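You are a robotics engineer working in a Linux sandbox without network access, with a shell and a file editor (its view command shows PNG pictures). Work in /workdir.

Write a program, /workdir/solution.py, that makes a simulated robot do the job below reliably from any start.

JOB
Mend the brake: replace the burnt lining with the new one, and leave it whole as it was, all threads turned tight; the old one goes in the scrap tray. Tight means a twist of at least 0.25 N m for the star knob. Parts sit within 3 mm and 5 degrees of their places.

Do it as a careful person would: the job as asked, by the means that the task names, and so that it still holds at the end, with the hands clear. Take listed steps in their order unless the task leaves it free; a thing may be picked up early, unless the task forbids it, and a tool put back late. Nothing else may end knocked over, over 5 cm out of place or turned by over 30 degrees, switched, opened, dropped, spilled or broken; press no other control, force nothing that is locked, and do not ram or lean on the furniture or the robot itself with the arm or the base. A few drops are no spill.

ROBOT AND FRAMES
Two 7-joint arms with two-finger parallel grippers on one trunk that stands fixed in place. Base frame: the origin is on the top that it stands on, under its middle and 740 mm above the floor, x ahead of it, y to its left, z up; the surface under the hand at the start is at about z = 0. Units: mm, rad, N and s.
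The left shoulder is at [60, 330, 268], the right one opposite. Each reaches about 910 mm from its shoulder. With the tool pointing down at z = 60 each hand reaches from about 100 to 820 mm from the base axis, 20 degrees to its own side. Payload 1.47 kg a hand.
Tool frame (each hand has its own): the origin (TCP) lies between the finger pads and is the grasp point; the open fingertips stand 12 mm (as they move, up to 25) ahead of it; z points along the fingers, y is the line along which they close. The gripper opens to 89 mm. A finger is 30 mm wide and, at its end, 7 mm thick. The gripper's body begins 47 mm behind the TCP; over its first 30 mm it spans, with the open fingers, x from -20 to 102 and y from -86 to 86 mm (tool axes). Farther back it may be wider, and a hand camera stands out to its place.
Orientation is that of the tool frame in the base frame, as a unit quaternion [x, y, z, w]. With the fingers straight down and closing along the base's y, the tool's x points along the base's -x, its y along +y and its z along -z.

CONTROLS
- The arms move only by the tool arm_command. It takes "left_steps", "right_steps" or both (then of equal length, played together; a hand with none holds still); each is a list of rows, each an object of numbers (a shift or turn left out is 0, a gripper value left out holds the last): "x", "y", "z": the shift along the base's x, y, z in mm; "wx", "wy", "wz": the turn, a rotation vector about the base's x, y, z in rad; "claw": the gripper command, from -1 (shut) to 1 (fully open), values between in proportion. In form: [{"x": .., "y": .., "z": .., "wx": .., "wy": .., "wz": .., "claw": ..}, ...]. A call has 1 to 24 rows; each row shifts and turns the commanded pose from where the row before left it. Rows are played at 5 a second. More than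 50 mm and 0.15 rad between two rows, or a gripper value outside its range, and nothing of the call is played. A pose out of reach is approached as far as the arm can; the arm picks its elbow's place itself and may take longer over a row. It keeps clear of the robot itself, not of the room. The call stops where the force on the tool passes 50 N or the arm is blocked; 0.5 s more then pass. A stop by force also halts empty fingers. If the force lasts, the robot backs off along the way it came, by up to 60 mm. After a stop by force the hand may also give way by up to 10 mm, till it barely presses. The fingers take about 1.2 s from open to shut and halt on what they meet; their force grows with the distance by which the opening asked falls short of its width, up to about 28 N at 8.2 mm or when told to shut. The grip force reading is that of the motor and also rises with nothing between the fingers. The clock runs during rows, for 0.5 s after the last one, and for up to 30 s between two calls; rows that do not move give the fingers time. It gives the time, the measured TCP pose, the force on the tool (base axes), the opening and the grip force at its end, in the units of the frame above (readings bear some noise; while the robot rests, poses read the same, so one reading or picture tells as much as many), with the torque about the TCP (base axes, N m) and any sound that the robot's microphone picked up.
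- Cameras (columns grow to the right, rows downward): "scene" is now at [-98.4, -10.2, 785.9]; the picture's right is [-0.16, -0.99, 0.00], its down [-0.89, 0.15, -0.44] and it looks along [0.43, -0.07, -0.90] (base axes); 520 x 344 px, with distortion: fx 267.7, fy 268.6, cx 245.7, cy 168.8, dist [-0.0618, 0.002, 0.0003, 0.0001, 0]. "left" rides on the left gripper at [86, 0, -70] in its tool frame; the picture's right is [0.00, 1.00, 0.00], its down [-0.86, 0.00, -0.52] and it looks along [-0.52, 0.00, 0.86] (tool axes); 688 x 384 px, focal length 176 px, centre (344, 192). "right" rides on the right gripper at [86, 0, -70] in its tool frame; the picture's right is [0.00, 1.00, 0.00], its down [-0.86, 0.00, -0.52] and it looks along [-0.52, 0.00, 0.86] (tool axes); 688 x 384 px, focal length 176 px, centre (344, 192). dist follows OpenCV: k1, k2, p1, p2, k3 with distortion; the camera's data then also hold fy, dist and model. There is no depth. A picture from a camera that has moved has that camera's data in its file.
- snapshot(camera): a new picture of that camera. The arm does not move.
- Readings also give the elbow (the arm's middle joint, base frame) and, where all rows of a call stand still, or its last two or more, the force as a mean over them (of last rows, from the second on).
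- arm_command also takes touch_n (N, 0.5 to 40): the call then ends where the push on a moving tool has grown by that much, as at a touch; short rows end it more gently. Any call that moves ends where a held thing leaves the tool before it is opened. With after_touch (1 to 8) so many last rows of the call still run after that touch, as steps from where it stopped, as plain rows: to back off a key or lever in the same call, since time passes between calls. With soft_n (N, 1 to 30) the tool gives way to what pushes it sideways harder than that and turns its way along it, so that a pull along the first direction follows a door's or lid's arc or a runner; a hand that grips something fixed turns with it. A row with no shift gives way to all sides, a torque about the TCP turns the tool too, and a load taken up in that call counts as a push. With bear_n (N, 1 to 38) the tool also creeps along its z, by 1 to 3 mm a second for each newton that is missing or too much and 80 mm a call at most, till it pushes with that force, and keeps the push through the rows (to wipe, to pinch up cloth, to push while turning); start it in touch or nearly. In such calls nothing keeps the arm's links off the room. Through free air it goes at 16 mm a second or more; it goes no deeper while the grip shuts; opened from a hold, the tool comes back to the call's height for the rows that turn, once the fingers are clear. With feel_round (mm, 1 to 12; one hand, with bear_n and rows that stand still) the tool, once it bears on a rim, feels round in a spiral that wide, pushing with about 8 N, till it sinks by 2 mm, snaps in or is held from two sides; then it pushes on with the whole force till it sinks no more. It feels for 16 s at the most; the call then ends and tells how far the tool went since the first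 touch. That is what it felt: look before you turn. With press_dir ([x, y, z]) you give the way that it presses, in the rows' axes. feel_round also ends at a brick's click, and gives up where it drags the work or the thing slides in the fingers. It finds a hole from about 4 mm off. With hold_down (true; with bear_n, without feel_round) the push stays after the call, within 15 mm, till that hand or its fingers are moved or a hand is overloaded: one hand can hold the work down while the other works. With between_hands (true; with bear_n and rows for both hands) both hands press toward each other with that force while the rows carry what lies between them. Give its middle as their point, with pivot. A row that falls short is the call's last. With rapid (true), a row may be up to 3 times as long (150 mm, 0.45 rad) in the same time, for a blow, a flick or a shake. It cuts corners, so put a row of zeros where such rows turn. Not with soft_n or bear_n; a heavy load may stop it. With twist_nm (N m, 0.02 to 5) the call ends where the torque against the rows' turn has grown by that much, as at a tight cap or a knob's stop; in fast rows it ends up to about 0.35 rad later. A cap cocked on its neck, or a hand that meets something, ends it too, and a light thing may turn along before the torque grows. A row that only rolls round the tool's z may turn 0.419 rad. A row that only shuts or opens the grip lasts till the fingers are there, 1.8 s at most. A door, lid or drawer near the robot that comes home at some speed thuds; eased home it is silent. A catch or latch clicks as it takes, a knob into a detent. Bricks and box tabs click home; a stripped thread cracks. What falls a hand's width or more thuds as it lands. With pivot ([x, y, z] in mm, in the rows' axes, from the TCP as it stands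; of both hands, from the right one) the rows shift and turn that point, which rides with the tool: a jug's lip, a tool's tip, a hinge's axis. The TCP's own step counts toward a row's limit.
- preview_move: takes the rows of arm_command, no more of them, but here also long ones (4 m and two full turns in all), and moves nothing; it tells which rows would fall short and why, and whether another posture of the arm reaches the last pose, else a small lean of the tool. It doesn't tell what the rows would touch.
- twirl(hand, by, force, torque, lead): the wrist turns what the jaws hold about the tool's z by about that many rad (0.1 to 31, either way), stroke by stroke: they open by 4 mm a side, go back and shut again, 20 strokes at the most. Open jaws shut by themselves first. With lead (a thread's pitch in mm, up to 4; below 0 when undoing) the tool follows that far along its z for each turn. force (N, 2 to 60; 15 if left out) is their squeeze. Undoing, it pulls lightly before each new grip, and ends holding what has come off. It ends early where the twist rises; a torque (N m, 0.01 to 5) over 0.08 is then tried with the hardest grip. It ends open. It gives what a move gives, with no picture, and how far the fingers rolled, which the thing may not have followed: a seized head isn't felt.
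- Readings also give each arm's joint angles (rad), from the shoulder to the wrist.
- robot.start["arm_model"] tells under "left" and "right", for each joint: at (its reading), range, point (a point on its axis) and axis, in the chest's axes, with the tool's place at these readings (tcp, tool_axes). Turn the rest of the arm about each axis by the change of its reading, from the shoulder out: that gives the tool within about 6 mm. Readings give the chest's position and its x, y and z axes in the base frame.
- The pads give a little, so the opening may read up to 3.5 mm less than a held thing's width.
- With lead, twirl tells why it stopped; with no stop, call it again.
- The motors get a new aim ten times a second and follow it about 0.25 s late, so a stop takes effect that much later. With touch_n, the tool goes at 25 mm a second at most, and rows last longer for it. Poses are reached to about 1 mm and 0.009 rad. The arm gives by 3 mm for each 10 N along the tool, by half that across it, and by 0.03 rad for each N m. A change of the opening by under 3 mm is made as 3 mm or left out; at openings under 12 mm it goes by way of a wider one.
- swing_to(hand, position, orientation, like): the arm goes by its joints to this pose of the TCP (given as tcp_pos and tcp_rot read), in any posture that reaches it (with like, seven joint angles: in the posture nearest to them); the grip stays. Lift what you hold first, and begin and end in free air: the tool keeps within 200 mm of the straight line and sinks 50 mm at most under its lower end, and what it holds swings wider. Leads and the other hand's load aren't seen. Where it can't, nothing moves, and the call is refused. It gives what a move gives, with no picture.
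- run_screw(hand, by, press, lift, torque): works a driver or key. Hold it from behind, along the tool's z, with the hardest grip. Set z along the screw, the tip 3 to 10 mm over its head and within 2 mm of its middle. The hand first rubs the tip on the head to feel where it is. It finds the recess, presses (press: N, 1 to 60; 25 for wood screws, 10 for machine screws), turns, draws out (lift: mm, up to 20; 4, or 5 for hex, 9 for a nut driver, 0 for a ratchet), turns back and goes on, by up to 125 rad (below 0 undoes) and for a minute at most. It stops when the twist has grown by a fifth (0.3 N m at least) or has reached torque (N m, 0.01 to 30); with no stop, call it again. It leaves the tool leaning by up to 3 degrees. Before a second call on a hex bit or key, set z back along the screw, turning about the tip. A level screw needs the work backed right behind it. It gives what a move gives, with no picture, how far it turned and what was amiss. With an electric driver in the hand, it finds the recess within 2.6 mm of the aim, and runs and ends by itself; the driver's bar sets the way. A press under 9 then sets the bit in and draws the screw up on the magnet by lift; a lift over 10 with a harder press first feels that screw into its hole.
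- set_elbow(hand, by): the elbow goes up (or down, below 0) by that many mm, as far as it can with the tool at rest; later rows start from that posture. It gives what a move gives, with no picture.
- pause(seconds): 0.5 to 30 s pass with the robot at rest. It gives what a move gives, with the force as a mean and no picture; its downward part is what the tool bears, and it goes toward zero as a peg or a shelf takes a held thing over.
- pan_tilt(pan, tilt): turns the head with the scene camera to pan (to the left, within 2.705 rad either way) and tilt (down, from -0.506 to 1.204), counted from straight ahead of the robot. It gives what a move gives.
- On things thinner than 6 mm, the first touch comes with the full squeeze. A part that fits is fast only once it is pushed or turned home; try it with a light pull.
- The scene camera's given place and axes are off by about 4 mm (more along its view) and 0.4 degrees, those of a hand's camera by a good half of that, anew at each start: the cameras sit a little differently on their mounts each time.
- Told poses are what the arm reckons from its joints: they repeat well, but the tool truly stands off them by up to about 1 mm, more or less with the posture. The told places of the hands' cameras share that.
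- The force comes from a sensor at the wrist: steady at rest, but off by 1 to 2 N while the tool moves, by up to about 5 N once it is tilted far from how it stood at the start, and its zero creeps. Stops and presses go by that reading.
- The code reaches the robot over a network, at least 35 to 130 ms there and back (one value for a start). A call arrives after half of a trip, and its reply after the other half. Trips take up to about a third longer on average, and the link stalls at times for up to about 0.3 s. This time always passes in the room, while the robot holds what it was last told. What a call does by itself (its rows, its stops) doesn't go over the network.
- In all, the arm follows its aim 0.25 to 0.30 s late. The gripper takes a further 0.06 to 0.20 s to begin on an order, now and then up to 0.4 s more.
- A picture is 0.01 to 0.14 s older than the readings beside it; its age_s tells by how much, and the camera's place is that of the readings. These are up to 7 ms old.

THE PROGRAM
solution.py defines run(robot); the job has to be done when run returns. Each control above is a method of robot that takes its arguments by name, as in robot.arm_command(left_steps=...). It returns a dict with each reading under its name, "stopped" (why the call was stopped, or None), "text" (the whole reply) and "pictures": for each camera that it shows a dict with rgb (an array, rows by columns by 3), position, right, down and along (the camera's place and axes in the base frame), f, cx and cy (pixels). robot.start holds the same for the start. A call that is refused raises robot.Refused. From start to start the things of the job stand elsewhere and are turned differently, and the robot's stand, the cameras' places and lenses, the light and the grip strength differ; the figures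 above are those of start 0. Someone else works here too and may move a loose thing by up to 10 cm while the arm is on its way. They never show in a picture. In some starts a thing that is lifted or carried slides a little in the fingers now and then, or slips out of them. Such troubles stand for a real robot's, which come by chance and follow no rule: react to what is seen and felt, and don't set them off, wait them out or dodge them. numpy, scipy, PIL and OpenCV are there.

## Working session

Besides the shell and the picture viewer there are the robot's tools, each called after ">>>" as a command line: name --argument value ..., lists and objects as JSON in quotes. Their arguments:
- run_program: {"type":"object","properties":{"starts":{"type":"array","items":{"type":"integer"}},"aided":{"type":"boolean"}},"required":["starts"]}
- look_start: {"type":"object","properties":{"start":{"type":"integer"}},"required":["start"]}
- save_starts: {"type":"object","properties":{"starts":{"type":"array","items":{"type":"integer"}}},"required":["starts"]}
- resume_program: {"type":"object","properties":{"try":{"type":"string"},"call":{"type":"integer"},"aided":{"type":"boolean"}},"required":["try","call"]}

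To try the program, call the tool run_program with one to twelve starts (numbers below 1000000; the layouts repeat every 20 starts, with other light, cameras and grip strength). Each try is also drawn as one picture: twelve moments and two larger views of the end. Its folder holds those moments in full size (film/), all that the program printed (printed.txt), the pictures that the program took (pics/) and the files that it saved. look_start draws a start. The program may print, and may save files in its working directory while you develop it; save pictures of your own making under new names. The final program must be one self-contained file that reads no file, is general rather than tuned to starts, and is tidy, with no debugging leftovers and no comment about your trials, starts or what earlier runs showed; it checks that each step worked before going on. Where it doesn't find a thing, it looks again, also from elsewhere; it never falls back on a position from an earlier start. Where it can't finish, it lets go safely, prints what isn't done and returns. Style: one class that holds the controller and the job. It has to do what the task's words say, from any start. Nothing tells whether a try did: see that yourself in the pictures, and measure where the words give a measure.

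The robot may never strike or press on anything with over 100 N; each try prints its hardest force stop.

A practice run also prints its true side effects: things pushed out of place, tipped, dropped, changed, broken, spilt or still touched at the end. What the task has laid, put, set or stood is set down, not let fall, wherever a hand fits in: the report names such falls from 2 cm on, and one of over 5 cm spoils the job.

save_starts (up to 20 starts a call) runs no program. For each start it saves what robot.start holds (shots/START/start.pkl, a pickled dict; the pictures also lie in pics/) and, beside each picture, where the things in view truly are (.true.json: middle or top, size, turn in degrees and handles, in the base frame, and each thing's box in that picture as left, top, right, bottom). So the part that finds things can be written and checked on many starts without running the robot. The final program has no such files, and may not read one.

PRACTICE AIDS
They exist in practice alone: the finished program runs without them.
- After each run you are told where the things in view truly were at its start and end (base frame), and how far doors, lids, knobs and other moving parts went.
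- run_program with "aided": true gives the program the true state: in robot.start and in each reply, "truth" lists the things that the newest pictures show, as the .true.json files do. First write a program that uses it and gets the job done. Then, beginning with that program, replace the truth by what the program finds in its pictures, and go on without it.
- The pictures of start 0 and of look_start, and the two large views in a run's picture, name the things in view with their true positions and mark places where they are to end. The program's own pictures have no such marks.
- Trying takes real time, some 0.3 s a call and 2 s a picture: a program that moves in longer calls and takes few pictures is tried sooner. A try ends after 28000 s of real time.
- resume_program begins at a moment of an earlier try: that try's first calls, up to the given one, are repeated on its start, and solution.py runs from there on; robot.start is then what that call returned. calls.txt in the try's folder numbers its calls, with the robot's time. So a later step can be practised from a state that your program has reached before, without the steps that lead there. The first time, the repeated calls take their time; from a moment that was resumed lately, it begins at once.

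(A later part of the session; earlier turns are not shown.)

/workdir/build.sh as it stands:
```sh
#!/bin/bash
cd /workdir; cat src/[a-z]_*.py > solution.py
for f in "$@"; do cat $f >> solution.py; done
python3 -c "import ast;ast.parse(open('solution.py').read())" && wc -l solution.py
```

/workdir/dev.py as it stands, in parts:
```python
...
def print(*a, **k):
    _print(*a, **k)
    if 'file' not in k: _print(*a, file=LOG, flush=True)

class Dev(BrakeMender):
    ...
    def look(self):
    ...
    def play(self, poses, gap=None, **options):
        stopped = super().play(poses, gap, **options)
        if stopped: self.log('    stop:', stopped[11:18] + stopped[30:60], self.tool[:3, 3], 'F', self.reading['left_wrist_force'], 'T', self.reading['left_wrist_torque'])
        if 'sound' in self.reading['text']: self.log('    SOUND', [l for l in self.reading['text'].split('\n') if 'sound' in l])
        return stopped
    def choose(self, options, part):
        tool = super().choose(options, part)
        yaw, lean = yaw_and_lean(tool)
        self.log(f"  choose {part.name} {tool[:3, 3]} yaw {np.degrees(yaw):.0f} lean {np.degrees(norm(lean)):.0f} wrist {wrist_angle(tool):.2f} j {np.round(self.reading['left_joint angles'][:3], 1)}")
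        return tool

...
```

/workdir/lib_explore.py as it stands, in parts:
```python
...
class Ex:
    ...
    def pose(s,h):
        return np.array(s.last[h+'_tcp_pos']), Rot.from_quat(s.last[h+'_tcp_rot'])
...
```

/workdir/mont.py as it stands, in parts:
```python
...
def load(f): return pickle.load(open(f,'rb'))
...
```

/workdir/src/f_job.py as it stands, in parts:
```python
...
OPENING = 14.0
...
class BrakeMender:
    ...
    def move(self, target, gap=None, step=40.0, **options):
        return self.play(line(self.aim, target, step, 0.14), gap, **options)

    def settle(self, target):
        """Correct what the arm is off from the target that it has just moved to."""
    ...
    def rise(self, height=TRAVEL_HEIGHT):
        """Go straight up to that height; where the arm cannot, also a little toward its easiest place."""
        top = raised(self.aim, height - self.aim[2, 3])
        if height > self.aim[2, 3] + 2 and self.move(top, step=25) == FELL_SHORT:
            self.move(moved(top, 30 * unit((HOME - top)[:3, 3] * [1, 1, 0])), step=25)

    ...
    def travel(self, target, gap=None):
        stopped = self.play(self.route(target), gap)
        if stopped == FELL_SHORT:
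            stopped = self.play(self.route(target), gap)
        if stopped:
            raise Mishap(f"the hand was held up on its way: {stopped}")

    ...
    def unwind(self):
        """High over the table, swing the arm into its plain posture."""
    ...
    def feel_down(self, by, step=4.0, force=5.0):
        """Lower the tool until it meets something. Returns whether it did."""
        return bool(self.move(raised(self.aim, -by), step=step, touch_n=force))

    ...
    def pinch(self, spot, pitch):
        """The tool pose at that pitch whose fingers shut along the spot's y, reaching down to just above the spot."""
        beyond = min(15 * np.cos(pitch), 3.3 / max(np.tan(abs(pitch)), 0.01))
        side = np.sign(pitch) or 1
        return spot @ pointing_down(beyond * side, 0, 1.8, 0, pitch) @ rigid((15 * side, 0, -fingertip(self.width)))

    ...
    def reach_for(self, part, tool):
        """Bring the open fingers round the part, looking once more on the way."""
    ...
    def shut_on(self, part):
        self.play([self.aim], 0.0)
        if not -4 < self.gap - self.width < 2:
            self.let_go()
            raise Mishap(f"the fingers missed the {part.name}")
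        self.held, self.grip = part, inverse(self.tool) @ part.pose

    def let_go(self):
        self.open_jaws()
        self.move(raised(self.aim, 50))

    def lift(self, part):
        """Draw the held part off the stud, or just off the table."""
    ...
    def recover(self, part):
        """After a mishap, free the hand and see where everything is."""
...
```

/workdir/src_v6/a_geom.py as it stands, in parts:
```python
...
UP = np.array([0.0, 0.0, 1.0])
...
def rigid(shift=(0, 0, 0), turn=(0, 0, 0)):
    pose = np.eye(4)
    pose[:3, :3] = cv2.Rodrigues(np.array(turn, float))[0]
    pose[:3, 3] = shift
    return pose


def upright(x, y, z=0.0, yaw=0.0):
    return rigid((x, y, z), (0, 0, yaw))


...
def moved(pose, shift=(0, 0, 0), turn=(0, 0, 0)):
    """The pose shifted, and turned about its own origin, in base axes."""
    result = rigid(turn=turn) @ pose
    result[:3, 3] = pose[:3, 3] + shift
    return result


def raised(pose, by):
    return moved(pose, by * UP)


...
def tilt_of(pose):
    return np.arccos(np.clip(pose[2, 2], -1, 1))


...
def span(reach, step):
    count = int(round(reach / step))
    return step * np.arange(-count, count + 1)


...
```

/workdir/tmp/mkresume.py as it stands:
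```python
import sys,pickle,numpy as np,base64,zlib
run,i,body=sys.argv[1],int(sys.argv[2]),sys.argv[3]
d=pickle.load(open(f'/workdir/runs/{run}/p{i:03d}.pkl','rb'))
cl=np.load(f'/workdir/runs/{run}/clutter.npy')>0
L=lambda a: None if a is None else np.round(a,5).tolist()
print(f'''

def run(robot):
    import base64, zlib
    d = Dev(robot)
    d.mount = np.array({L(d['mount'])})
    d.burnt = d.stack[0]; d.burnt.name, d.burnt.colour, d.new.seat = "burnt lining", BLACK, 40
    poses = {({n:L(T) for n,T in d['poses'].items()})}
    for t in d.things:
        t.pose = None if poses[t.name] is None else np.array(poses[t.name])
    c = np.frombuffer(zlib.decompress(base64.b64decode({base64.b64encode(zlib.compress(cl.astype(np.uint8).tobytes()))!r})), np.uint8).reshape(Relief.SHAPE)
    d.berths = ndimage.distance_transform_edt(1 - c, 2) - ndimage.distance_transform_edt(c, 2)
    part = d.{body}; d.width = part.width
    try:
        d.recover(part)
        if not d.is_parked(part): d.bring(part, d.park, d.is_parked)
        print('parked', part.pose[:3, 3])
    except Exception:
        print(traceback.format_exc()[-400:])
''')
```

```bash
cd /workdir && grep -h "inspected\|sighting star" runs/069_start201/log.txt | cut -c1-150 | sed -n 1,60p
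```

```text
 211.6   sighting star knob [1, 2] q=0.66 s=0.0 [259.  -29.9   4.2] yaw 12.8 tilt 25.6 | err [ 7.  -0.9 -1.3] 25.4 tilt 164
 211.6   sighting star knob [1, 2] q=0.64 s=0.0 [255.4 -30.3  29. ] yaw 119.0 tilt 166.1 | err [ 3.4 -1.3 23.5] -22.7 tilt 164
 211.6   sighting star knob [1, 2] q=0.60 s=0.0 [254. -29.  -0.] yaw 19.2 tilt 0.0 | err [ 2.  -0.  -5.5] -19.6 tilt 164
 211.6   sighting star knob [1, 2] q=0.58 s=0.0 [489.  -41.3  20.9] yaw -6.1 tilt 47.4 | err [237.  -12.3  15.4] 6.4 tilt 164
 211.6   sighting star knob [1, 2] q=0.50 s=0.0 [ 112.9 -294.9   32.5] yaw -150.3 tilt 149.1 | err [-139.1 -265.9   27. ] 16.6 tilt 164
 240.3   sighting star knob [3, 4] q=0.72 s=-0.1 [256.  -29.2  28.8] yaw 120.0 tilt 167.1 | err [ 4.  -0.2 23.3] -21.8 tilt 164
 240.3   sighting star knob [3, 4] q=0.64 s=-0.1 [261.1 -23.1   6.4] yaw 12.2 tilt 37.4 | err [9.1 5.9 0.9] 24.8 tilt 164
 240.3   sighting star knob [3, 4] q=0.57 s=-0.1 [253.3 -28.4  -0. ] yaw 18.1 tilt 0.0 | err [ 1.3  0.6 -5.5] -20.7 tilt 164
 240.3   inspected star knob [3, 4] q=0.88 s=0.0 [251.5 -31.5  29.1] yaw 11.9 tilt 163.5 | err [-0.5 -2.5 23.6] 24.5 tilt 164
 285.6   sighting star knob [6, 7] q=0.87 s=-0.0 [286.2 -37.4  24. ] yaw -12.5 tilt 180.0 | err [ 1.2  0.6 24. ] 25.5 tilt 180
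 285.6   sighting star knob [6, 7] q=0.58 s=-0.0 [499.8  -3.1  19.3] yaw 21.6 tilt 37.6 | err [214.8  34.9  19.3] 8.1 tilt 180
 285.6   sighting star knob [6, 7] q=0.56 s=-0.0 [ 111.4 -293.6   34.8] yaw -153.1 tilt 151.0 | err [-173.6 -255.6   34.8] -12.3 tilt 180
 285.6   sighting star knob [6, 7] q=0.55 s=-0.0 [493.9 -29.5  19.1] yaw 15.4 tilt 37.5 | err [208.9   8.5  19.1] 2.0 tilt 180
 285.6   sighting star knob [6, 7] q=0.49 s=-0.0 [286.5 -36.9   0. ] yaw -13.9 tilt 0.0 | err [1.5 1.1 0. ] 24.1 tilt 180
 320.5   sighting star knob [11, 12] q=0.84 s=-0.2 [286.1 -37.4  24. ] yaw -12.4 tilt 180.0 | err [ 1.1  0.6 24. ] 25.6 tilt 180
 320.5   sighting star knob [11, 12] q=0.52 s=-0.2 [279.5 -37.4   0.2] yaw -10.2 tilt 16.8 | err [-5.5  0.6  0.2] -23.7 tilt 180
 320.5   sighting star knob [11, 12] q=0.43 s=-0.2 [285.7 -39.8  -0. ] yaw -12.1 tilt 0.0 | err [ 0.7 -1.8 -0. ] -25.5 tilt 180
 320.5   sighting star knob [11, 12] q=0.39 s=-0.2 [259.5 -27.4  22.4] yaw 67.0 tilt 86.2 | err [-25.5  10.6  22.4] 2.2 tilt 180
 320.5   sighting star knob [11, 12] q=0.38 s=-0.2 [271.4 -25.5  36.6] yaw -119.1 tilt 107.8 | err [-13.6  12.5  36.6] 21.8 tilt 180
 320.5   inspected star knob [11, 12] q=0.84 s=-0.2 [286.1 -37.4  24. ] yaw -12.4 tilt 180.0 | err [ 1.1  0.6 24. ] 25.6 tilt 180
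 363.5   sighting star knob [14, 15] q=0.90 s=-0.0 [252.7 -46.2  24. ] yaw -10.2 tilt 180.0 | err [ 0.7  0.8 24. ] 24.8 tilt 180
 363.5   sighting star knob [14, 15] q=0.64 s=-0.0 [249.7 -54.5   2.6] yaw -9.1 tilt 23.7 | err [-2.3 -7.5  2.6] -25.5 tilt 180
 363.5   sighting star knob [14, 15] q=0.63 s=-0.0 [252.7 -50.2  -0. ] yaw -11.5 tilt 0.0 | err [ 0.7 -3.2 -0. ] 23.5 tilt 180
 363.5   sighting star knob [14, 15] q=0.55 s=-0.0 [497.7 -14.7  20.7] yaw 19.7 tilt 39.1 | err [245.7  32.3  20.7] 3.3 tilt 180
 363.5   sighting star knob [14, 15] q=0.46 s=-0.0 [ 112.9 -297.4   32.5] yaw -102.0 tilt 149.7 | err [-139.1 -250.4   32.5] -15.6 tilt 180
 398.1   sighting star knob [19, 20] q=0.88 s=-0.1 [252.6 -46.5  24. ] yaw -9.8 tilt 180.0 | err [ 0.6  0.5 24. ] 25.2 tilt 180
 398.1   sighting star knob [19, 20] q=0.50 s=-0.1 [249.9 -58.4  31.8] yaw -10.8 tilt 135.1 | err [ -2.1 -11.4  31.8] 24.2 tilt 180
 398.1   sighting star knob [19, 20] q=0.48 s=-0.1 [246.2 -46.9  -0.5] yaw -7.8 tilt 16.3 | err [-5.8  0.1 -0.5] -24.2 tilt 180
 398.1   sighting star knob [19, 20] q=0.42 s=-0.1 [242.5 -45.5  17.3] yaw -3.2 tilt 66.8 | err [-9.5  1.5 17.3] -19.6 tilt 180
 398.1   sighting star knob [19, 20] q=0.38 s=-0.1 [250.9 -48.3  -0. ] yaw -9.6 tilt 0.0 | err [-1.1 -1.3 -0. ] 25.4 tilt 180
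 398.1   inspected star knob [19, 20] q=0.89 s=-0.1 [252.6 -46.5  24. ] yaw -9.9 tilt 180.0 | err [ 0.6  0.5 24. ] 25.1 tilt 180
 458.7   sighting star knob [25, 26] q=0.74 s=0.0 [494.4 -23.1  16.6] yaw -16.3 tilt 36.3 | err [-65.6 384.9   5.6] -17.3 tilt 90
 458.7   sighting star knob [25, 26] q=0.63 s=0.0 [514.6 -30.1  41.4] yaw 176.2 tilt 146.4 | err [-45.4 377.9  30.4] 20.9 tilt 90
 458.7   sighting star knob [25, 26] q=0.50 s=0.0 [ 106.4 -289.6   35.5] yaw -143.1 tilt 149.9 | err [-453.6  118.4   24.5] 10.2 tilt 90
 458.7   sighting star knob [25, 26] q=0.48 s=0.0 [249.4  31.9  23.8] yaw 13.0 tilt 68.7 | err [-310.6  439.9   12.8] 12.0 tilt 90
 458.7   sighting star knob [25, 26] q=0.45 s=0.0 [244.7  53.9  29.6] yaw -126.8 tilt 108.6 | err [-315.3  461.9   18.6] -25.0 tilt 90
 485.5   sighting star knob [27, 28] q=0.42 s=-0.0 [495.6  -9.8  24.2] yaw 19.8 tilt 53.2 | err [-64.4 398.2  13.2] 18.8 tilt 90
 485.5   inspected star knob [27, 28] q=0.49 s=0.0 [499.7   0.7  17.1] yaw 25.6 tilt 37.6 | err [-60.3 408.7   6.1] 24.6 tilt 90
 497.8   sighting star knob [29, 30] q=0.42 s=-0.0 [495.9 -10.2  25. ] yaw 8.6 tilt 50.7 | err [-64.1 397.8  14. ] 7.6 tilt 90
 497.8   sighting star knob [29, 30] q=0.41 s=-0.0 [507.8 -45.3  38.3] yaw -13.6 tilt 89.4 | err [-52.2 362.7  27.3] -14.6 tilt 90
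 497.8   sighting star knob [29, 30] q=0.36 s=-0.0 [513.6 -15.4  44.5] yaw -164.4 tilt 150.3 | err [-46.4 392.6  33.5] -11.1 tilt 90
 497.8   inspected star knob [29, 30] q=0.48 s=0.0 [498.9  -2.1  17.4] yaw 23.6 tilt 37.6 | err [-61.1 405.9   6.4] 22.6 tilt 90
 511.2   sighting star knob [31, 32] q=0.42 s=-0.0 [ 124.9 -280.    10.2] yaw 0.1 tilt 39.0 | err [-435.1  128.    -0.8] -0.9 tilt 90
 511.2   sighting star knob [31, 32] q=0.36 s=-0.0 [ 115.  -299.2   40.4] yaw -81.4 tilt 151.9 | err [-445.   108.8   29.4] 20.5 tilt 90
 511.2   inspected star knob [31, 32] q=0.47 s=0.0 [ 128.3 -286.2   11.6] yaw 6.7 tilt 46.6 | err [-431.7  121.8    0.6] 5.7 tilt 90
 524.7   sighting star knob [33, 34] q=0.41 s=0.0 [246.5  63.6  29.8] yaw -136.8 tilt 111.0 | err [-313.5  471.6   18.8] 16.5 tilt 90
 524.7   sighting star knob [33, 34] q=0.39 s=0.0 [247.7  37.   25.4] yaw 56.1 tilt 74.9 | err [-312.3  445.    14.4] 3.7 tilt 90
 524.7   sighting star knob [33, 34] q=0.35 s=0.0 [248.9  26.5  23.7] yaw -23.9 tilt 54.0 | err [-311.1  434.5   12.7] -24.9 tilt 90
 524.7   inspected star knob [33, 34] q=0.45 s=-0.0 [260.2  68.   18.4] yaw -1.2 tilt 39.1 | err [-299.8  476.     7.4] -2.2 tilt 90
 537.6   sighting star knob [35, 36] q=0.45 s=0.0 [246.1  65.1  29.7] yaw -128.0 tilt 109.9 | err [-313.9  473.1   18.7] 25.3 tilt 90
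 537.6   inspected star knob [35, 36] q=0.45 s=0.0 [246.1  65.1  29.7] yaw -128.0 tilt 109.9 | err [-313.9  473.1   18.7] 25.3 tilt 90
 554.8   sighting star knob [37, 38, 39] q=0.51 s=-0.0 [ 164.9 -148.    30.3] yaw -162.2 tilt 110.3 | err [-395.1  260.    19.3] -8.9 tilt 90
 554.8   sighting star knob [37, 38, 39] q=0.49 s=-0.0 [257.5  46.2  65.2] yaw -173.2 tilt 105.8 | err [-302.5  454.2   54.2] -19.9 tilt 90
 554.8   sighting star knob [37, 38, 39] q=0.48 s=-0.0 [500.5  -9.7  26.2] yaw -22.2 tilt 49.6 | err [-59.5 398.3  15.2] -23.2 tilt 90
 554.8   sighting star knob [37, 38, 39] q=0.45 s=-0.0 [506.7  15.3  26. ] yaw 14.8 tilt 48.7 | err [-53.3 423.3  15. ] 13.8 tilt 90
 554.8   sighting star knob [37, 38, 39] q=0.44 s=-0.0 [257.9  61.9  35.5] yaw -97.3 tilt 90.4 | err [-302.1  469.9   24.5] 4.5 tilt 90
 593.0   inspected star knob [40, 41] q=0.37 s=-0.0 [ 149.1 -118.3    8. ] yaw -2.1 tilt 36.8 | err [-410.9  289.7   -3. ] -3.1 tilt 90
 604.9   sighting star knob [42, 43] q=0.43 s=-0.0 [496.1 -10.3  24.7] yaw 31.2 tilt 50.8 | err [-63.9 397.7  13.7] -21.3 tilt 90
 604.9   inspected star knob [42, 43] q=0.43 s=0.0 [524.7   0.3  28.3] yaw -139.5 tilt 109.1 | err [-35.3 408.3  17.3] 13.8 tilt 90
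 617.2   sighting star knob [44, 45] q=0.41 s=0.0 [493.6 -15.8  24.8] yaw 26.5 tilt 54.2 | err [-66.4 392.2  13.8] 25.5 tilt 90
```

```bash
cd /workdir && for d in runs/04[2-6]_start*; do echo "== $d"; grep -h "DROP\|righted\|Trying\|MISHAP" $d/printed.txt | cut -c1-130; done | head -150
```

```text
== runs/042_start94
== runs/043_start94
== runs/044_start109
DROP star knob [337.8 117.4 178.1] [([325.0, -31.0, 12.0], 0)]
DROP spring plate [338.3 101.3 178.1] [([197.0, 12.0, 16.0], 0)]
DROP star knob [311.2  82.2 178.2] [([357.0, -200.0, 12.0], 180)]
Trying again: there is no room for the hand at the star knob.
Trying again: there is no room for the hand at the star knob.
Trying again: there is no room for the hand at the star knob.
Trying again: there is no room for the hand at the star knob.
Trying again: there is no room for the hand at the star knob.
Trying again: there is no room for the hand at the star knob.
== runs/044_start112
DROP star knob [255.9  43.6 177.9] [([243.0, 168.0, 12.0], 180)]
Trying again: the star knob slipped out of the fingers.
Trying again: the star knob slipped out of the fingers.
  righted [287.38 182.52   0.  ] [([288.0, 183.0, 12.0], 0)]
DROP spring plate [253.   43.4 178.3] [([315.0, -119.0, 16.0], 0)]
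DROP star knob [266.   39.6 178.1] [([289.0, 183.0, 12.0], 0)]
DROP spring plate [268.5  80.8 178.1] [([315.0, -100.0, 16.0], 0)]
DROP star knob [246.9  57.6 178.3] [([292.0, 192.0, 12.0], 0)]
DROP spring plate [260.8  55.4 178.3] [([330.0, -28.0, 20.0], 109)]
Trying again: the spring plate is not where it was put.
  righted [288.44 -95.18  -0.01] [([289.0, -94.0, 16.0], 0)]
== runs/044_start83
DROP star knob [276.7  80.3 178.9] [([219.0, 229.0, 23.0], 0)]
  righted [324.55 231.78   0.  ] [([325.0, 231.0, 12.0], 0)]
DROP spring plate [272.  112.2 178.8] [([315.0, -13.0, 16.0], 0)]
DROP star knob [239.2 100.  178.8] [([304.0, 387.0, 12.0], 180)]
Trying again: the star knob slipped out of the fingers.
Trying again: the star knob is not where it was put.
  righted [323.31 233.17   0.  ] [([324.0, 233.0, 12.0], 0)]
DROP spring plate [249.7 129.3 177.8] [([300.0, 15.0, 16.0], 0)]
DROP star knob [284.5 114.1 178.7] [([446.0, -85.0, 23.0], 90)]
== runs/044_start94
DROP star knob [345.8  80.3 178.3] [([365.0, 173.0, 12.0], 180)]
Trying again: the star knob is not where it was put.
Trying again: the star knob is not where it was.
Trying again: the star knob is not where it was.
Trying again: the star knob is not where it was.
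Trying again: the star knob is not where it was.
Trying again: the fingers missed the star knob.
  righted [289.81 212.08  -0.01] [([289.0, 213.0, 12.0], 0)]
DROP spring plate [335.4  61.1 178.1] [([426.0, 97.0, 16.0], 0)]
DROP star knob [325.9  58.4 178.1] [([309.0, 164.0, 12.0], 180)]
  righted [310.39 -82.63  -0.  ] [([309.0, -83.0, 12.0], 0)]
DROP spring plate [319.5  53.9 178.7] [([392.0, 36.0, 20.0], 109)]
Trying again: the spring plate is not where it was put.
  righted [320.07 179.16   0.01] [([320.0, 180.0, 16.0], 0)]
DROP star knob [330.7  60.1 179. ] []
DROP spring plate [281.9  57.1 178.2] []
== runs/045_start83
Trying again: the star knob slipped out of the fingers.
Trying again: the star knob slipped out of the fingers.
== runs/046_start109
```

```bash
cd /workdir && grep -n "39[0-9]\.\|40[0-9]\.\|41[0-9]\." runs/069_start201/calls.txt | head -20; cat src/a_geom.py | sed -n 1,120p
```

```text
170:170 391.7 s preview_move
171:171 393.9 s arm_command
172:172 394.0 s snapshot
173:173 394.1 s preview_move
174:174 398.1 s arm_command
175:175 398.2 s snapshot
176:176 405.6 s preview_move
177:177 410.8 s arm_command
178:178 410.9 s snapshot
179:179 411.9 s arm_command
180:180 415.1 s arm_command
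181:181 417.1 s arm_command
182:182 418.3 s arm_command
560:560 1414.4 s preview_move
561:561 1417.8 s arm_command
562:562 1417.9 s snapshot
563:563 1418.0 s preview_move
"""Replace the burnt lining of the brake.

The left hand unscrews the star knob, lays out the parts above the burnt lining, sets that lining
down in the scrap tray, threads the new lining and the parts back on and screws the knob tight.
All things are found by fitting models of their edges to the pictures of the hand's camera.
"""
from functools import cached_property

import cv2
import numpy as np
from scipy import ndimage
from scipy.spatial import cKDTree
from scipy.spatial.transform import Rotation

UP = np.array([0.0, 0.0, 1.0])


# ---------------------------------------------------------------- poses (4 x 4, mm and rad)

def rigid(shift=(0, 0, 0), turn=(0, 0, 0)):
    pose = np.eye(4)
    pose[:3, :3] = cv2.Rodrigues(np.array(turn, float))[0]
    pose[:3, 3] = shift
    return pose


def upright(x, y, z=0.0, yaw=0.0):
    return rigid((x, y, z), (0, 0, yaw))


def pointing_down(x, y, z, yaw=0.0, pitch=0.0):
    """Tool pose with the fingers down. At yaw 0 the hand camera is on the robot's side; pitch raises it."""
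    return upright(x, y, z, yaw) @ rigid(turn=(0, np.pi + pitch, 0))


def moved(pose, shift=(0, 0, 0), turn=(0, 0, 0)):
    """The pose shifted, and turned about its own origin, in base axes."""
    result = rigid(turn=turn) @ pose
    result[:3, 3] = pose[:3, 3] + shift
    return result


def raised(pose, by):
    return moved(pose, by * UP)


def inverse(pose):
    return np.linalg.inv(pose)


def apply(pose, points):
    return np.asarray(points, float) @ pose[:3, :3].T + pose[:3, 3]


def turn_of(pose):
    return Rotation.from_matrix(pose[:3, :3]).as_rotvec()


def difference(target, pose):
    """Shift and turn, in base axes, that take pose to target."""
    return target[:3, 3] - pose[:3, 3], turn_of(target @ inverse(pose))


def wrap(angle, period=2 * np.pi):
    return (angle + period / 2) % period - period / 2


def yaw_of(pose):
    """Heading of a part's x axis."""
    return np.arctan2(pose[1, 0], pose[0, 0])


def yaw_and_lean(tool):
    """A tool's orientation as a yaw from pointing down, followed by a lean about a level axis."""
    lean = unit(np.cross(-UP, tool[:3, 2])) * np.arccos(np.clip(-tool[2, 2], -1, 1))
    level = rigid(turn=-lean) @ tool
    return np.arctan2(-level[0, 1], level[1, 1]), lean


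def tilt_of(pose):
    return np.arccos(np.clip(pose[2, 2], -1, 1))


def unit(vectors):
    return vectors / np.maximum(np.linalg.norm(vectors, axis=-1, keepdims=True), 1e-9)


def norm(vector):
    return float(np.linalg.norm(vector))


def grid(*axes):
    """All combinations of the values given for each coordinate, one to a row."""
    return np.stack(np.meshgrid(*axes, indexing="ij"), -1).reshape(-1, len(axes)).astype(float)


def span(reach, step):
    count = int(round(reach / step))
    return step * np.arange(-count, count + 1)


def thinned(arrays, count):
    pick = np.linspace(0, len(arrays[0]) - 1, min(count, len(arrays[0]))).astype(int)
    return [array[pick] for array in arrays]


# ---------------------------------------------------------------- shapes

def circle(radius, x=0.0, y=0.0, lobes=0, depth=0.0, count=None):
    angle = np.linspace(0, 2 * np.pi, count or int(np.clip(4 * radius, 24, 100)), endpoint=False)
    reach = radius - depth * (1 - np.cos(lobes * angle)) / 2
    return np.c_[x + reach * np.cos(angle), y + reach * np.sin(angle)]


def box(x0, x1, y0, y1):
    return np.array([[x0, y0], [x1, y0], [x1, y1], [x0, y1]], float)


class Solid:
    """A prism along z with rounded edges; outline and hole are star-shaped polygons.
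```

```bash
cd /workdir && python3 - <<'EOF'
import pickle, cv2, numpy as np
ims=[]
for i in (21,22,23,24):
    d=pickle.load(open(f'runs/069_start201/p{i:03d}.pkl','rb'))
    im=d['pic']['rgb'][:, :, ::-1]
    im=np.clip((im/255.)**0.6*255,0,255).astype(np.uint8)
    ims.append(cv2.resize(im[110:330,224:464],None,fx=2.6,fy=2.6,interpolation=cv2.INTER_CUBIC))
    print(i,d['gap'],[t for t in d['truth'] if t['name']=='star knob'])
cv2.imwrite('tmp/o.png',np.vstack([np.hstack(ims[:2]),np.hstack(ims[2:])]))
EOF
```

```text
21 59.5 [{'name': 'star knob', 'centre': [252.0, -47.0, 12.0], 'size': [46.0, 46.0, 24.0], 'yaw': -125.0, 'tilt': 180, 'foot_top_z': [0.0, 24.0]}]
22 45.5 [{'name': 'star knob', 'centre': [354.0, -93.0, 68.0], 'size': [46.0, 46.0, 24.0], 'yaw': 163.0, 'tilt': 93, 'foot_top_z': [35.0, 101.0]}]
23 59.5 [{'name': 'star knob', 'centre': [354.0, -93.0, 23.0], 'size': [46.0, 46.0, 24.0], 'yaw': 159.0, 'tilt': 90, 'foot_top_z': [-9.0, 55.0]}]
24 59.5 [{'name': 'star knob', 'centre': [354.0, -93.0, 23.0], 'size': [46.0, 46.0, 24.0], 'yaw': 159.0, 'tilt': 90, 'foot_top_z': [-9.0, 55.0]}]
```

View /workdir/tmp/o.png

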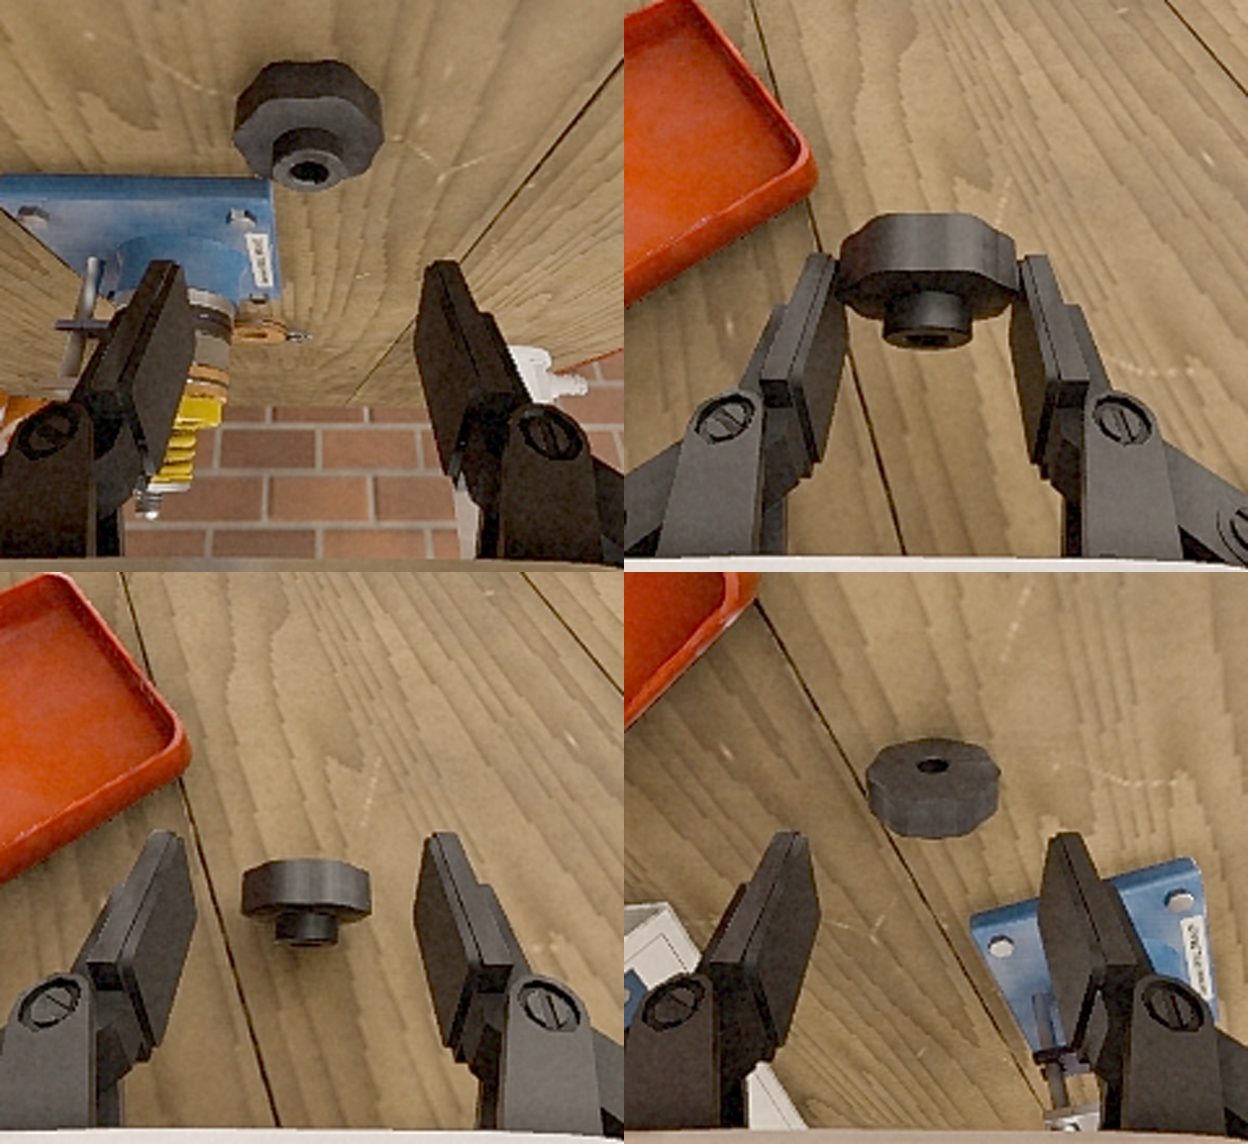

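```bash
cd /workdir && python3 tmp/mkresume.py 068_start201 14 knob | sed '/^    part = d.knob/,$d' > tmp/r_head.py; cat > tmp/r_body.py <<'EOF'
    part = d.knob; d.width = part.width
    def true():
        d.look()
        t = [t for t in d.truth if t['name'] == 'star knob']
        return (np.array(t[0]['centre']), t[0]['tilt']) if t else (None, None)
    def grab(c, pitch, z, width):
        d.width = width
        tool = d.pinch(upright(c[0], c[1], z, np.radians(95)), pitch)
        d.move(raised(tool, 50), width + OPENING, step=25)
        d.feel_down(50); d.settle(tool)
        d.play([d.aim], 0.0)
        return tool
    d.rise()
    c = np.array([252.0, -47, 12])
    d.travel(raised(d.pinch(upright(c[0], c[1], 0, np.radians(95)), 0), 50), 60)
    tool = grab(c, 0, 0, 45.5)
    d.move(raised(tool, 15)); d.move(moved(tool, (60, -80, 15))); d.feel_down(16); d.let_go()
    for k in range(15):
        c, tilt = true()
        if tilt is None or tilt < 175: print('lost', c, tilt); break
        pitch, z, width = [(-0.52, 0, 45.5), (0, 0, 45.5), (-0.52, 14, 22)][k % 3]
        tool = grab(c, pitch, z, width)
        gaps, rel = [d.gap], []
        stop = d.move(raised(tool, 15), step=5, touch_n=15); gaps.append(d.gap)
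        for h in (40, 10, 40, 10, 40):
            if stop: break
            rel.append(np.round(true()[0] - d.tool[:3, 3], 0)[2])
            stop = d.move(raised(tool, h), step=25); gaps.append(d.gap)
        c2, tilt = true()
        print(k, pitch, width, 'z', round(tool[2, 3], 1), 'gaps', gaps, 'force', d.reading['left_grasp_force'], 'rel', np.array(rel), tilt, stop and stop[:60])
        if not stop: d.move(raised(tool, 8)); d.feel_down(10, 2, 3)
        d.let_go()
EOF
cat tmp/r_head.py tmp/r_body.py > tmp/r1.py; ./build.sh dev.py tmp/r1.py
```

```text
1713 solution.py
```

>>> resume_program --try "069_start201" --call 175 --aided true

```text
start 201: the program crashed; ended at 424 s after 16 calls; force stops 2, the hardest at 58 N; side effects: rb wheel is still touched; picture: runs/070_start201/film.png
truly, at the start (base frame, mm): lining middle [279.0, 207.0, 6.0], turned 61.0 degrees; brake disc middle [310.0, 50.0, 58.0], turned -90.0 degrees; lining middle [322.0, 50.0, 69.0], turned -90.0 degrees; spring plate middle [310.0, 50.0, 91.0], turned -90.0 degrees; star knob middle [310.0, 50.0, 119.0], turned -90.0 degrees; burnt lining middle [322.0, 50.0, 46.0], turned -90.0 degrees; scrap top [454.0, -218.0, 4.0], turned -73.0 degrees; scrap tray middle [454.0, -218.0, 13.0], turned -73.0 degrees; brake leaflet middle [642.0, 112.0, 133.0], turned -104.0 degrees
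truly, at the end (base frame, mm): lining middle [279.0, 207.0, 6.0], turned 61.0 degrees; brake disc middle [310.0, 50.0, 58.0], turned -90.0 degrees; lining middle [322.0, 51.0, 70.0], turned -90.0 degrees; spring plate middle [310.0, 51.0, 91.0], turned 66.0 degrees; star knob middle [371.0, -97.0, 12.0], turned -54.0 degrees; burnt lining middle [322.0, 50.0, 46.0], turned -90.0 degrees; scrap top [454.0, -218.0, 4.0], turned -73.0 degrees; scrap tray middle [454.0, -218.0, 13.0], turned -73.0 degrees; brake leaflet middle [642.0, 112.0, 133.0], turned -104.0 degrees
Traceback (most recent call last):
  File "solution.py", line 1703, in run
    tool = grab(c, pitch, z, width)
  File "solution.py", line 1691, in grab
    d.feel_down(50); d.settle(tool)
                     ~~~~~~~~^^^^^^
  File "solution.py", line 896, in settle
    raise Mishap("the hand does not get to its place")
<run_path>.Mishap: the hand does not get to its place
```

```bash
cd /workdir && cut -c1-200 runs/070_start201/log.txt; tail -18 runs/070_start201/calls.txt; python3 - <<'EOF'
import pickle,glob
for f in sorted(glob.glob('/workdir/runs/070_start201/p*.pkl')):
    d=pickle.load(open(f,'rb')); print(d['tool'][:3,3], d['gap'], [t for t in d['truth'] if t['name']=='star knob'])
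EOF
```

```text
 418.1     stop: l short [ 329.  -118.5   75.9] F [-0.3, -0.6, -0.4] T [0.09, -0.05, 0.0]
 420.9     stop: row 11  the force on the tool changed [ 329.9 -118.1   43.9] F [-0.9, -0.6, 0.6] T [0.12, -0.08, 0.01]
 421.8     stop: l short [ 331.4 -116.6   43.9] F [-0.7, -0.4, 1.7] T [0.15, -0.13, 0.01]
 422.6     stop: l short [ 331.1 -116.2   43.7] F [-0.6, -1.4, 2.0] T [0.11, -0.14, -0.02]
 423.5     stop: l short [ 331.6 -115.2   43.3] F [-0.4, -1.9, 3.5] T [0.12, -0.18, -0.04]
174 399.3 s arm_command
175 399.4 s snapshot
176 400.3 s arm_command
177 404.9 s arm_command
178 405.8 s arm_command
179 409.0 s arm_command
180 410.6 s arm_command
181 411.4 s arm_command
182 412.9 s arm_command
183 414.3 s arm_command
184 415.9 s arm_command
185 417.0 s arm_command
186 417.0 s snapshot
187 418.1 s arm_command
188 420.9 s arm_command
189 421.8 s arm_command
190 422.6 s arm_command
191 423.5 s arm_command
[ 312.1 -126.9   74.9] 59.5 [{'name': 'star knob', 'centre': [370.0, -99.0, 12.0], 'size': [46.0, 46.0, 24.0], 'yaw': -53.0, 'tilt': 180, 'foot_top_z': [0.0, 24.0]}]
```

```bash
cd /workdir && cat > tmp/r_body.py <<'EOF'
    part = d.knob; d.width = part.width; part.pose = None
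    def true():
        d.look()
        t = [t for t in d.truth if t['name'] == 'star knob']
        return (np.array(t[0]['centre']), t[0]['tilt']) if t else (np.zeros(3), None)
    for k in range(15):
        try:
            if part.pose is None: d.recover(part)
            if tilt_of(part.pose) < 3: print('lost', part.pose[:3, 3], tilt_of(part.pose)); break
            pitch, z, width = [(-0.52, 0, 45.5), (0, 0, 45.5), (-0.52, 14, 22)][k % 3]
            d.width = width
            x, y = part.pose[:2, 3]
            tool = d.choose([(0, d.pinch(upright(x, y, z, yaw), pitch)) for yaw in span(np.pi, 0.2)], part)
            d.reach_for(part, tool); d.shut_on(part); tool = d.aim
            print(k, pitch, width, 'z', round(d.tool[2, 3], 1), 'gap', d.gap, 'force', d.reading['left_grasp_force'], end=' ')
            d.lift(part)
            for h in (40, 10, 40, 10, 40):
                c, tilt = true()
                print(np.round(c - d.tool[:3, 3], 0)[2], tilt, d.gap, end=' | ')
                d.move(raised(tool, h), step=25)
            print()
            d.move(raised(tool, 8)); d.feel_down(10, 2, 3); pose = part.pose
            d.let_go(); part.pose = moved(pose, (24 - pose[2, 3]) * UP)
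        except Mishap as m:
            print('MISHAP', m); part.pose = None
EOF
cat tmp/r_head.py tmp/r_body.py > tmp/r1.py; ./build.sh dev.py tmp/r1.py
```

```text
1706 solution.py
```

>>> resume_program --try "069_start201" --call 175 --aided true

```text
start 201: the program ran to its end; ended at 529 s after 134 calls; force stops 0; side effects: none; picture: runs/071_start201/film.png
truly, at the start (base frame, mm): lining middle [279.0, 207.0, 6.0], turned 61.0 degrees; brake disc middle [310.0, 50.0, 58.0], turned -90.0 degrees; lining middle [322.0, 50.0, 69.0], turned -90.0 degrees; spring plate middle [310.0, 50.0, 91.0], turned -90.0 degrees; star knob middle [310.0, 50.0, 119.0], turned -90.0 degrees; burnt lining middle [322.0, 50.0, 46.0], turned -90.0 degrees; scrap top [454.0, -218.0, 4.0], turned -73.0 degrees; scrap tray middle [454.0, -218.0, 13.0], turned -73.0 degrees; brake leaflet middle [642.0, 112.0, 133.0], turned -104.0 degrees
truly, at the end (base frame, mm): lining middle [279.0, 207.0, 6.0], turned 61.0 degrees; brake disc middle [310.0, 50.0, 58.0], turned -90.0 degrees; lining middle [322.0, 51.0, 70.0], turned -90.0 degrees; spring plate middle [310.0, 51.0, 91.0], turned 66.0 degrees; star knob middle [362.0, -105.0, 12.0], turned -61.0 degrees; burnt lining middle [322.0, 50.0, 46.0], turned -90.0 degrees; scrap top [454.0, -218.0, 4.0], turned -73.0 degrees; scrap tray middle [454.0, -218.0, 13.0], turned -73.0 degrees; brake leaflet middle [642.0, 112.0, 133.0], turned -104.0 degrees
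0 -0.52 45.5 z 30.3 gap 45.2 force 27.2 -18.0 180 45.2 | -18.0 180 45.2 | -18.0 180 45.2 | -18.0 180 45.2 | -18.0 180 45.2 | 
1 0 45.5 z 26.0 gap 45.5 force 27.1 -14.0 180 45.5 | -14.0 180 45.5 | -14.0 180 45.5 | -14.0 180 45.5 | -14.0 180 45.5 | 
2 -0.52 22 z 45.9 gap 21.5 force 27.9 -34.0 180 21.5 | -34.0 180 21.5 | -34.0 180 21.5 | -34.0 179 21.5 | -34.0 180 21.5 | 
3 -0.52 45.5 z 31.0 gap 45.2 force 27.3 MISHAP the star knob slipped out of the fingers
lost [ 368.25 -104.91   -0.  ] 8.663440161911778e-05
```

```bash
cd /workdir && cut -c1-170 runs/071_start201/log.txt | tail -22; tail -45 runs/071_start201/calls.txt | head -30 | tr '\n' ';'
```

```text
-34.0 180 21.5
-34.0 180 21.5
-34.0 179 21.5
-34.0 180 21.5

 496.0     stop: row 5 (the force on the tool changed  [365.5 -98.6  45.6] F [0.0, -0.1, 0.9] T [0.01, 0.01, 0.0]
 499.7   choose star knob [364.74 -99.4   29.95] yaw -115 lean 30 wrist 2.10 j [0.  0.9 1.2]
 502.9   confirm star knob [22] q=0.90 s=-0.0 [ 363.3 -103.7   24. ] yaw 3.4 tilt 179.9 | err [ 1.3  1.3 24. ] -25.6 tilt 180
3 -0.52 45.5 z 31.0 gap 45.2 force 27.3
MISHAP the star knob slipped out of the fingers
 512.1 TAKE_STOCK star knob
 518.7   confirm scrap tray [23] q=0.74 s=-0.0 [ 455.3 -218.1    0. ] yaw 16.8 tilt 0.0 | err [ 1.3 -0.1  0. ] -0.2 tilt 0
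 518.7 SEARCH star knob
 518.7   sighting star knob [23] q=0.89 s=0.0 [ 363.5 -104.3   24. ] yaw 4.8 tilt 180.0 | err [ 1.5  0.7 24. ] -24.2 tilt 180
 518.7   sighting star knob [23] q=0.69 s=0.0 [ 368.  -104.4   -0. ] yaw 7.0 tilt 0.0 | err [ 6.   0.6 -0. ] -22.0 tilt 180
 518.7   sighting star knob [23] q=0.64 s=0.0 [262.9  -6.   10.3] yaw -20.0 tilt 52.0 | err [-99.1  99.   10.3] 2.4 tilt 180
 518.7   sighting star knob [23] q=0.46 s=0.0 [ 358.9 -104.1    6.8] yaw 7.1 tilt 38.0 | err [-3.1  0.9  6.8] -21.9 tilt 180
 518.7   sighting star knob [23] q=0.45 s=0.0 [401.3  51.5  24.4] yaw -21.3 tilt 70.0 | err [ 39.3 156.5  24.4] 1.2 tilt 180
 529.2   sighting star knob [24] q=0.72 s=0.0 [ 368.2 -104.9   -0. ] yaw 4.8 tilt 0.0 | err [ 6.2  0.1 -0. ] -24.2 tilt 180
 529.2   inspected star knob [24] q=0.72 s=0.0 [ 368.2 -104.9   -0. ] yaw 4.8 tilt 0.0 | err [ 6.2  0.1 -0. ] -24.2 tilt 180
 529.2   confirm star knob [24] q=0.73 s=0.0 [ 368.2 -104.9   -0. ] yaw 4.7 tilt 0.0 | err [ 6.2  0.1 -0. ] -24.3 tilt 180
lost [ 368.25 -104.91   -0.  ] 8.663440161911778e-05
265 481.8 s arm_command;266 485.1 s arm_command;267 486.5 s arm_command;268 487.7 s arm_command;269 487.8 s snapshot;270 488.8 s arm_command;271 488.9 s snapshot;272 489.9 s arm_command;273 490.0 s snapshot;274 491.0 s arm_command;275 491.1 s snapshot;276 492.2 s arm_command;277 492.2 s snapshot;278 493.3 s arm_command;279 494.2 s arm_command;280 496.0 s arm_command;281 497.3 s arm_command;282 498.3 s arm_command;283 499.7 s arm_command;284 499.8 s preview_move;285 499.9 s preview_move;286 500.0 s preview_move;287 500.0 s preview_move;288 500.1 s preview_move;289 500.2 s preview_move;290 500.2 s preview_move;291 500.3 s preview_move;292 500.4 s preview_move;293 500.5 s preview_move;294 502.9 s arm_command;
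```

```bash
cd /workdir && cat > tmp/r_body.py <<'EOF'
    part = d.knob; d.width = part.width; part.pose = None
    rng = np.random.default_rng(1)
    def true():
        d.look()
        t = [t for t in d.truth if t['name'] == 'star knob']
        return (np.array(t[0]['centre']), t[0]['tilt']) if t else (np.zeros(3), None)
    d.SAVE = False
    d.unwind()
    for k in range(30):
        try:
            c, tilt = true()
            if tilt is None or tilt < 175: print('lost', c, tilt); break
            part.pose = rigid((c[0] + 1, c[1] + 1, 24), (np.pi, 0, 0))
            pitch, z, width = [(-0.52, 0, 45.5), (0, 0, 45.5), (-0.52, 14, 22)][k % 3]
            d.width = width
            x, y = part.pose[:2, 3]
            tool = d.choose([(0, d.pinch(upright(x, y, z, yaw), pitch)) for yaw in span(np.pi, 0.2)], part)
            d.travel(raised(tool, 50), width + OPENING); d.feel_down(50)
            d.shut_on(part); tool = d.aim
            text = f"{k} {pitch} {width} dz {d.tool[2, 3] - d.choice[2, 3]:.1f} gap {d.gap} "
            d.lift(part)
            for h in (40, 10, 40):
                text += '.'
                d.move(raised(tool, h), step=25)
            c, tilt = true()
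            print(text, np.round(c - d.tool[:3, 3], 0)[2], tilt, d.gap)
            d.move(raised(tool, 8)); d.feel_down(10, 2, 3)
            d.let_go()
        except Mishap as m:
            print(text, 'MISHAP', m); d.move(raised(d.aim, 30))
EOF
cat tmp/r_head.py tmp/r_body.py > tmp/r1.py; ./build.sh dev.py tmp/r1.py
```

```text
1711 solution.py
```

>>> resume_program --try "069_start201" --call 175 --aided true

```text
start 201: the program ran to its end; ended at 446 s after 33 calls; force stops 0; side effects: none; picture: runs/072_start201/film.png
truly, at the start (base frame, mm): lining middle [279.0, 207.0, 6.0], turned 61.0 degrees; brake disc middle [310.0, 50.0, 58.0], turned -90.0 degrees; lining middle [322.0, 50.0, 69.0], turned -90.0 degrees; spring plate middle [310.0, 50.0, 91.0], turned -90.0 degrees; star knob middle [310.0, 50.0, 119.0], turned -90.0 degrees; burnt lining middle [322.0, 50.0, 46.0], turned -90.0 degrees; scrap top [454.0, -218.0, 4.0], turned -73.0 degrees; scrap tray middle [454.0, -218.0, 13.0], turned -73.0 degrees; brake leaflet middle [642.0, 112.0, 133.0], turned -104.0 degrees
truly, at the end (base frame, mm): 
0 -0.52 45.5 dz 0.5 gap 45.5 ... -18.0 180 45.5
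1 0 45.5 dz 0.7 gap 45.5 ... -15.0 180 45.5
lost [0. 0. 0.] None
```

```bash
cd /workdir && cut -c1-170 runs/072_start201/log.txt | tail; ls runs/072_start201/pics | tail -3
```

```text
 399.4 UNWIND
 405.3   choose star knob [ 364.71 -106.72   29.95] yaw 126 lean 30 wrist 0.02 j [ 0.7 -0.3  0. ]
0 -0.52 45.5 dz 0.5 gap 45.5 ... -18.0 180 45.5
 425.0     stop: row 5 (the force on the tool changed  [ 364.6 -106.4   30.3] F [-0.6, -1.0, -0.3] T [0.19, -0.05, -0.07]
 428.8   choose star knob [ 363.   -103.     25.65] yaw 126 lean 0 wrist 0.02 j [0.9 0.7 0. ]
1 0 45.5 dz 0.7 gap 45.5 ... -15.0 180 45.5
 443.8     stop: row 5 (the force on the tool changed  [ 363.3 -103.8   26.4] F [-0.2, -0.6, 0.1] T [0.09, -0.02, 0.01]
lost [0. 0. 0.] None
239_left.png
245_left.json
245_left.png
```

View /workdir/runs/072_start201/film.png

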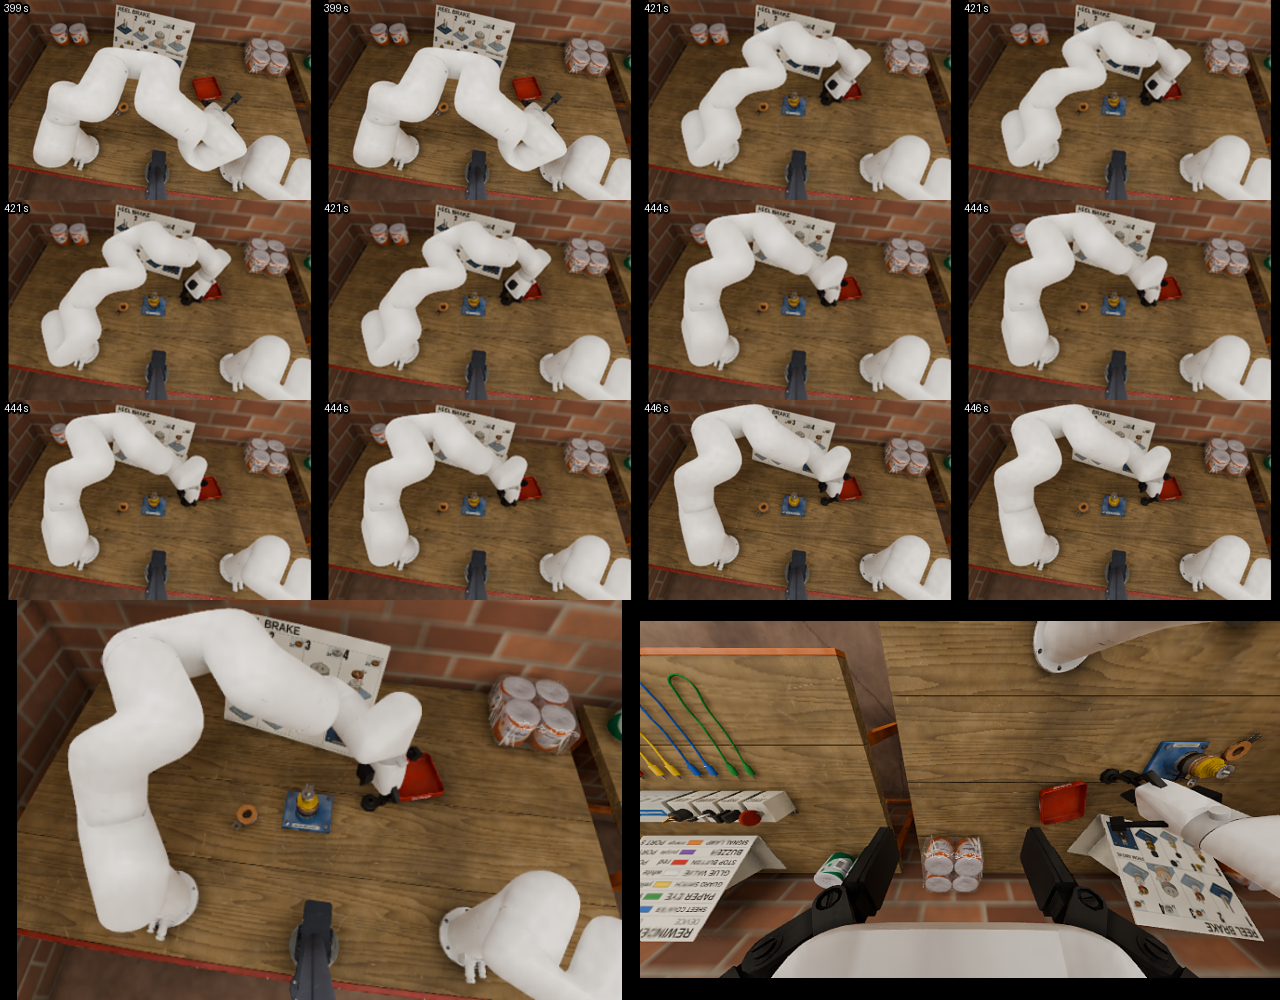

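```bash
cd /workdir && python3 - <<'EOF'
s=open('tmp/r_body.py').read()
s=s.replace("""        t = [t for t in d.truth if t['name'] == 'star knob']
        return (np.array(t[0]['centre']), t[0]['tilt']) if t else (np.zeros(3), None)""","""        t = [t for t in d.truth or [] if t['name'] == 'star knob']
        if not t: print('no truth', d.truth)
        return (np.array(t[0]['centre']), t[0]['tilt']) if t else (part.pose[:3, 3] - [1, 1, 12], 179) if part.pose is not None else (None, None)""")
open('tmp/r_body.py','w').write(s)
EOF
cat tmp/r_head.py tmp/r_body.py > tmp/r1.py; ./build.sh dev.py tmp/r1.py
```

```text
1712 solution.py
```

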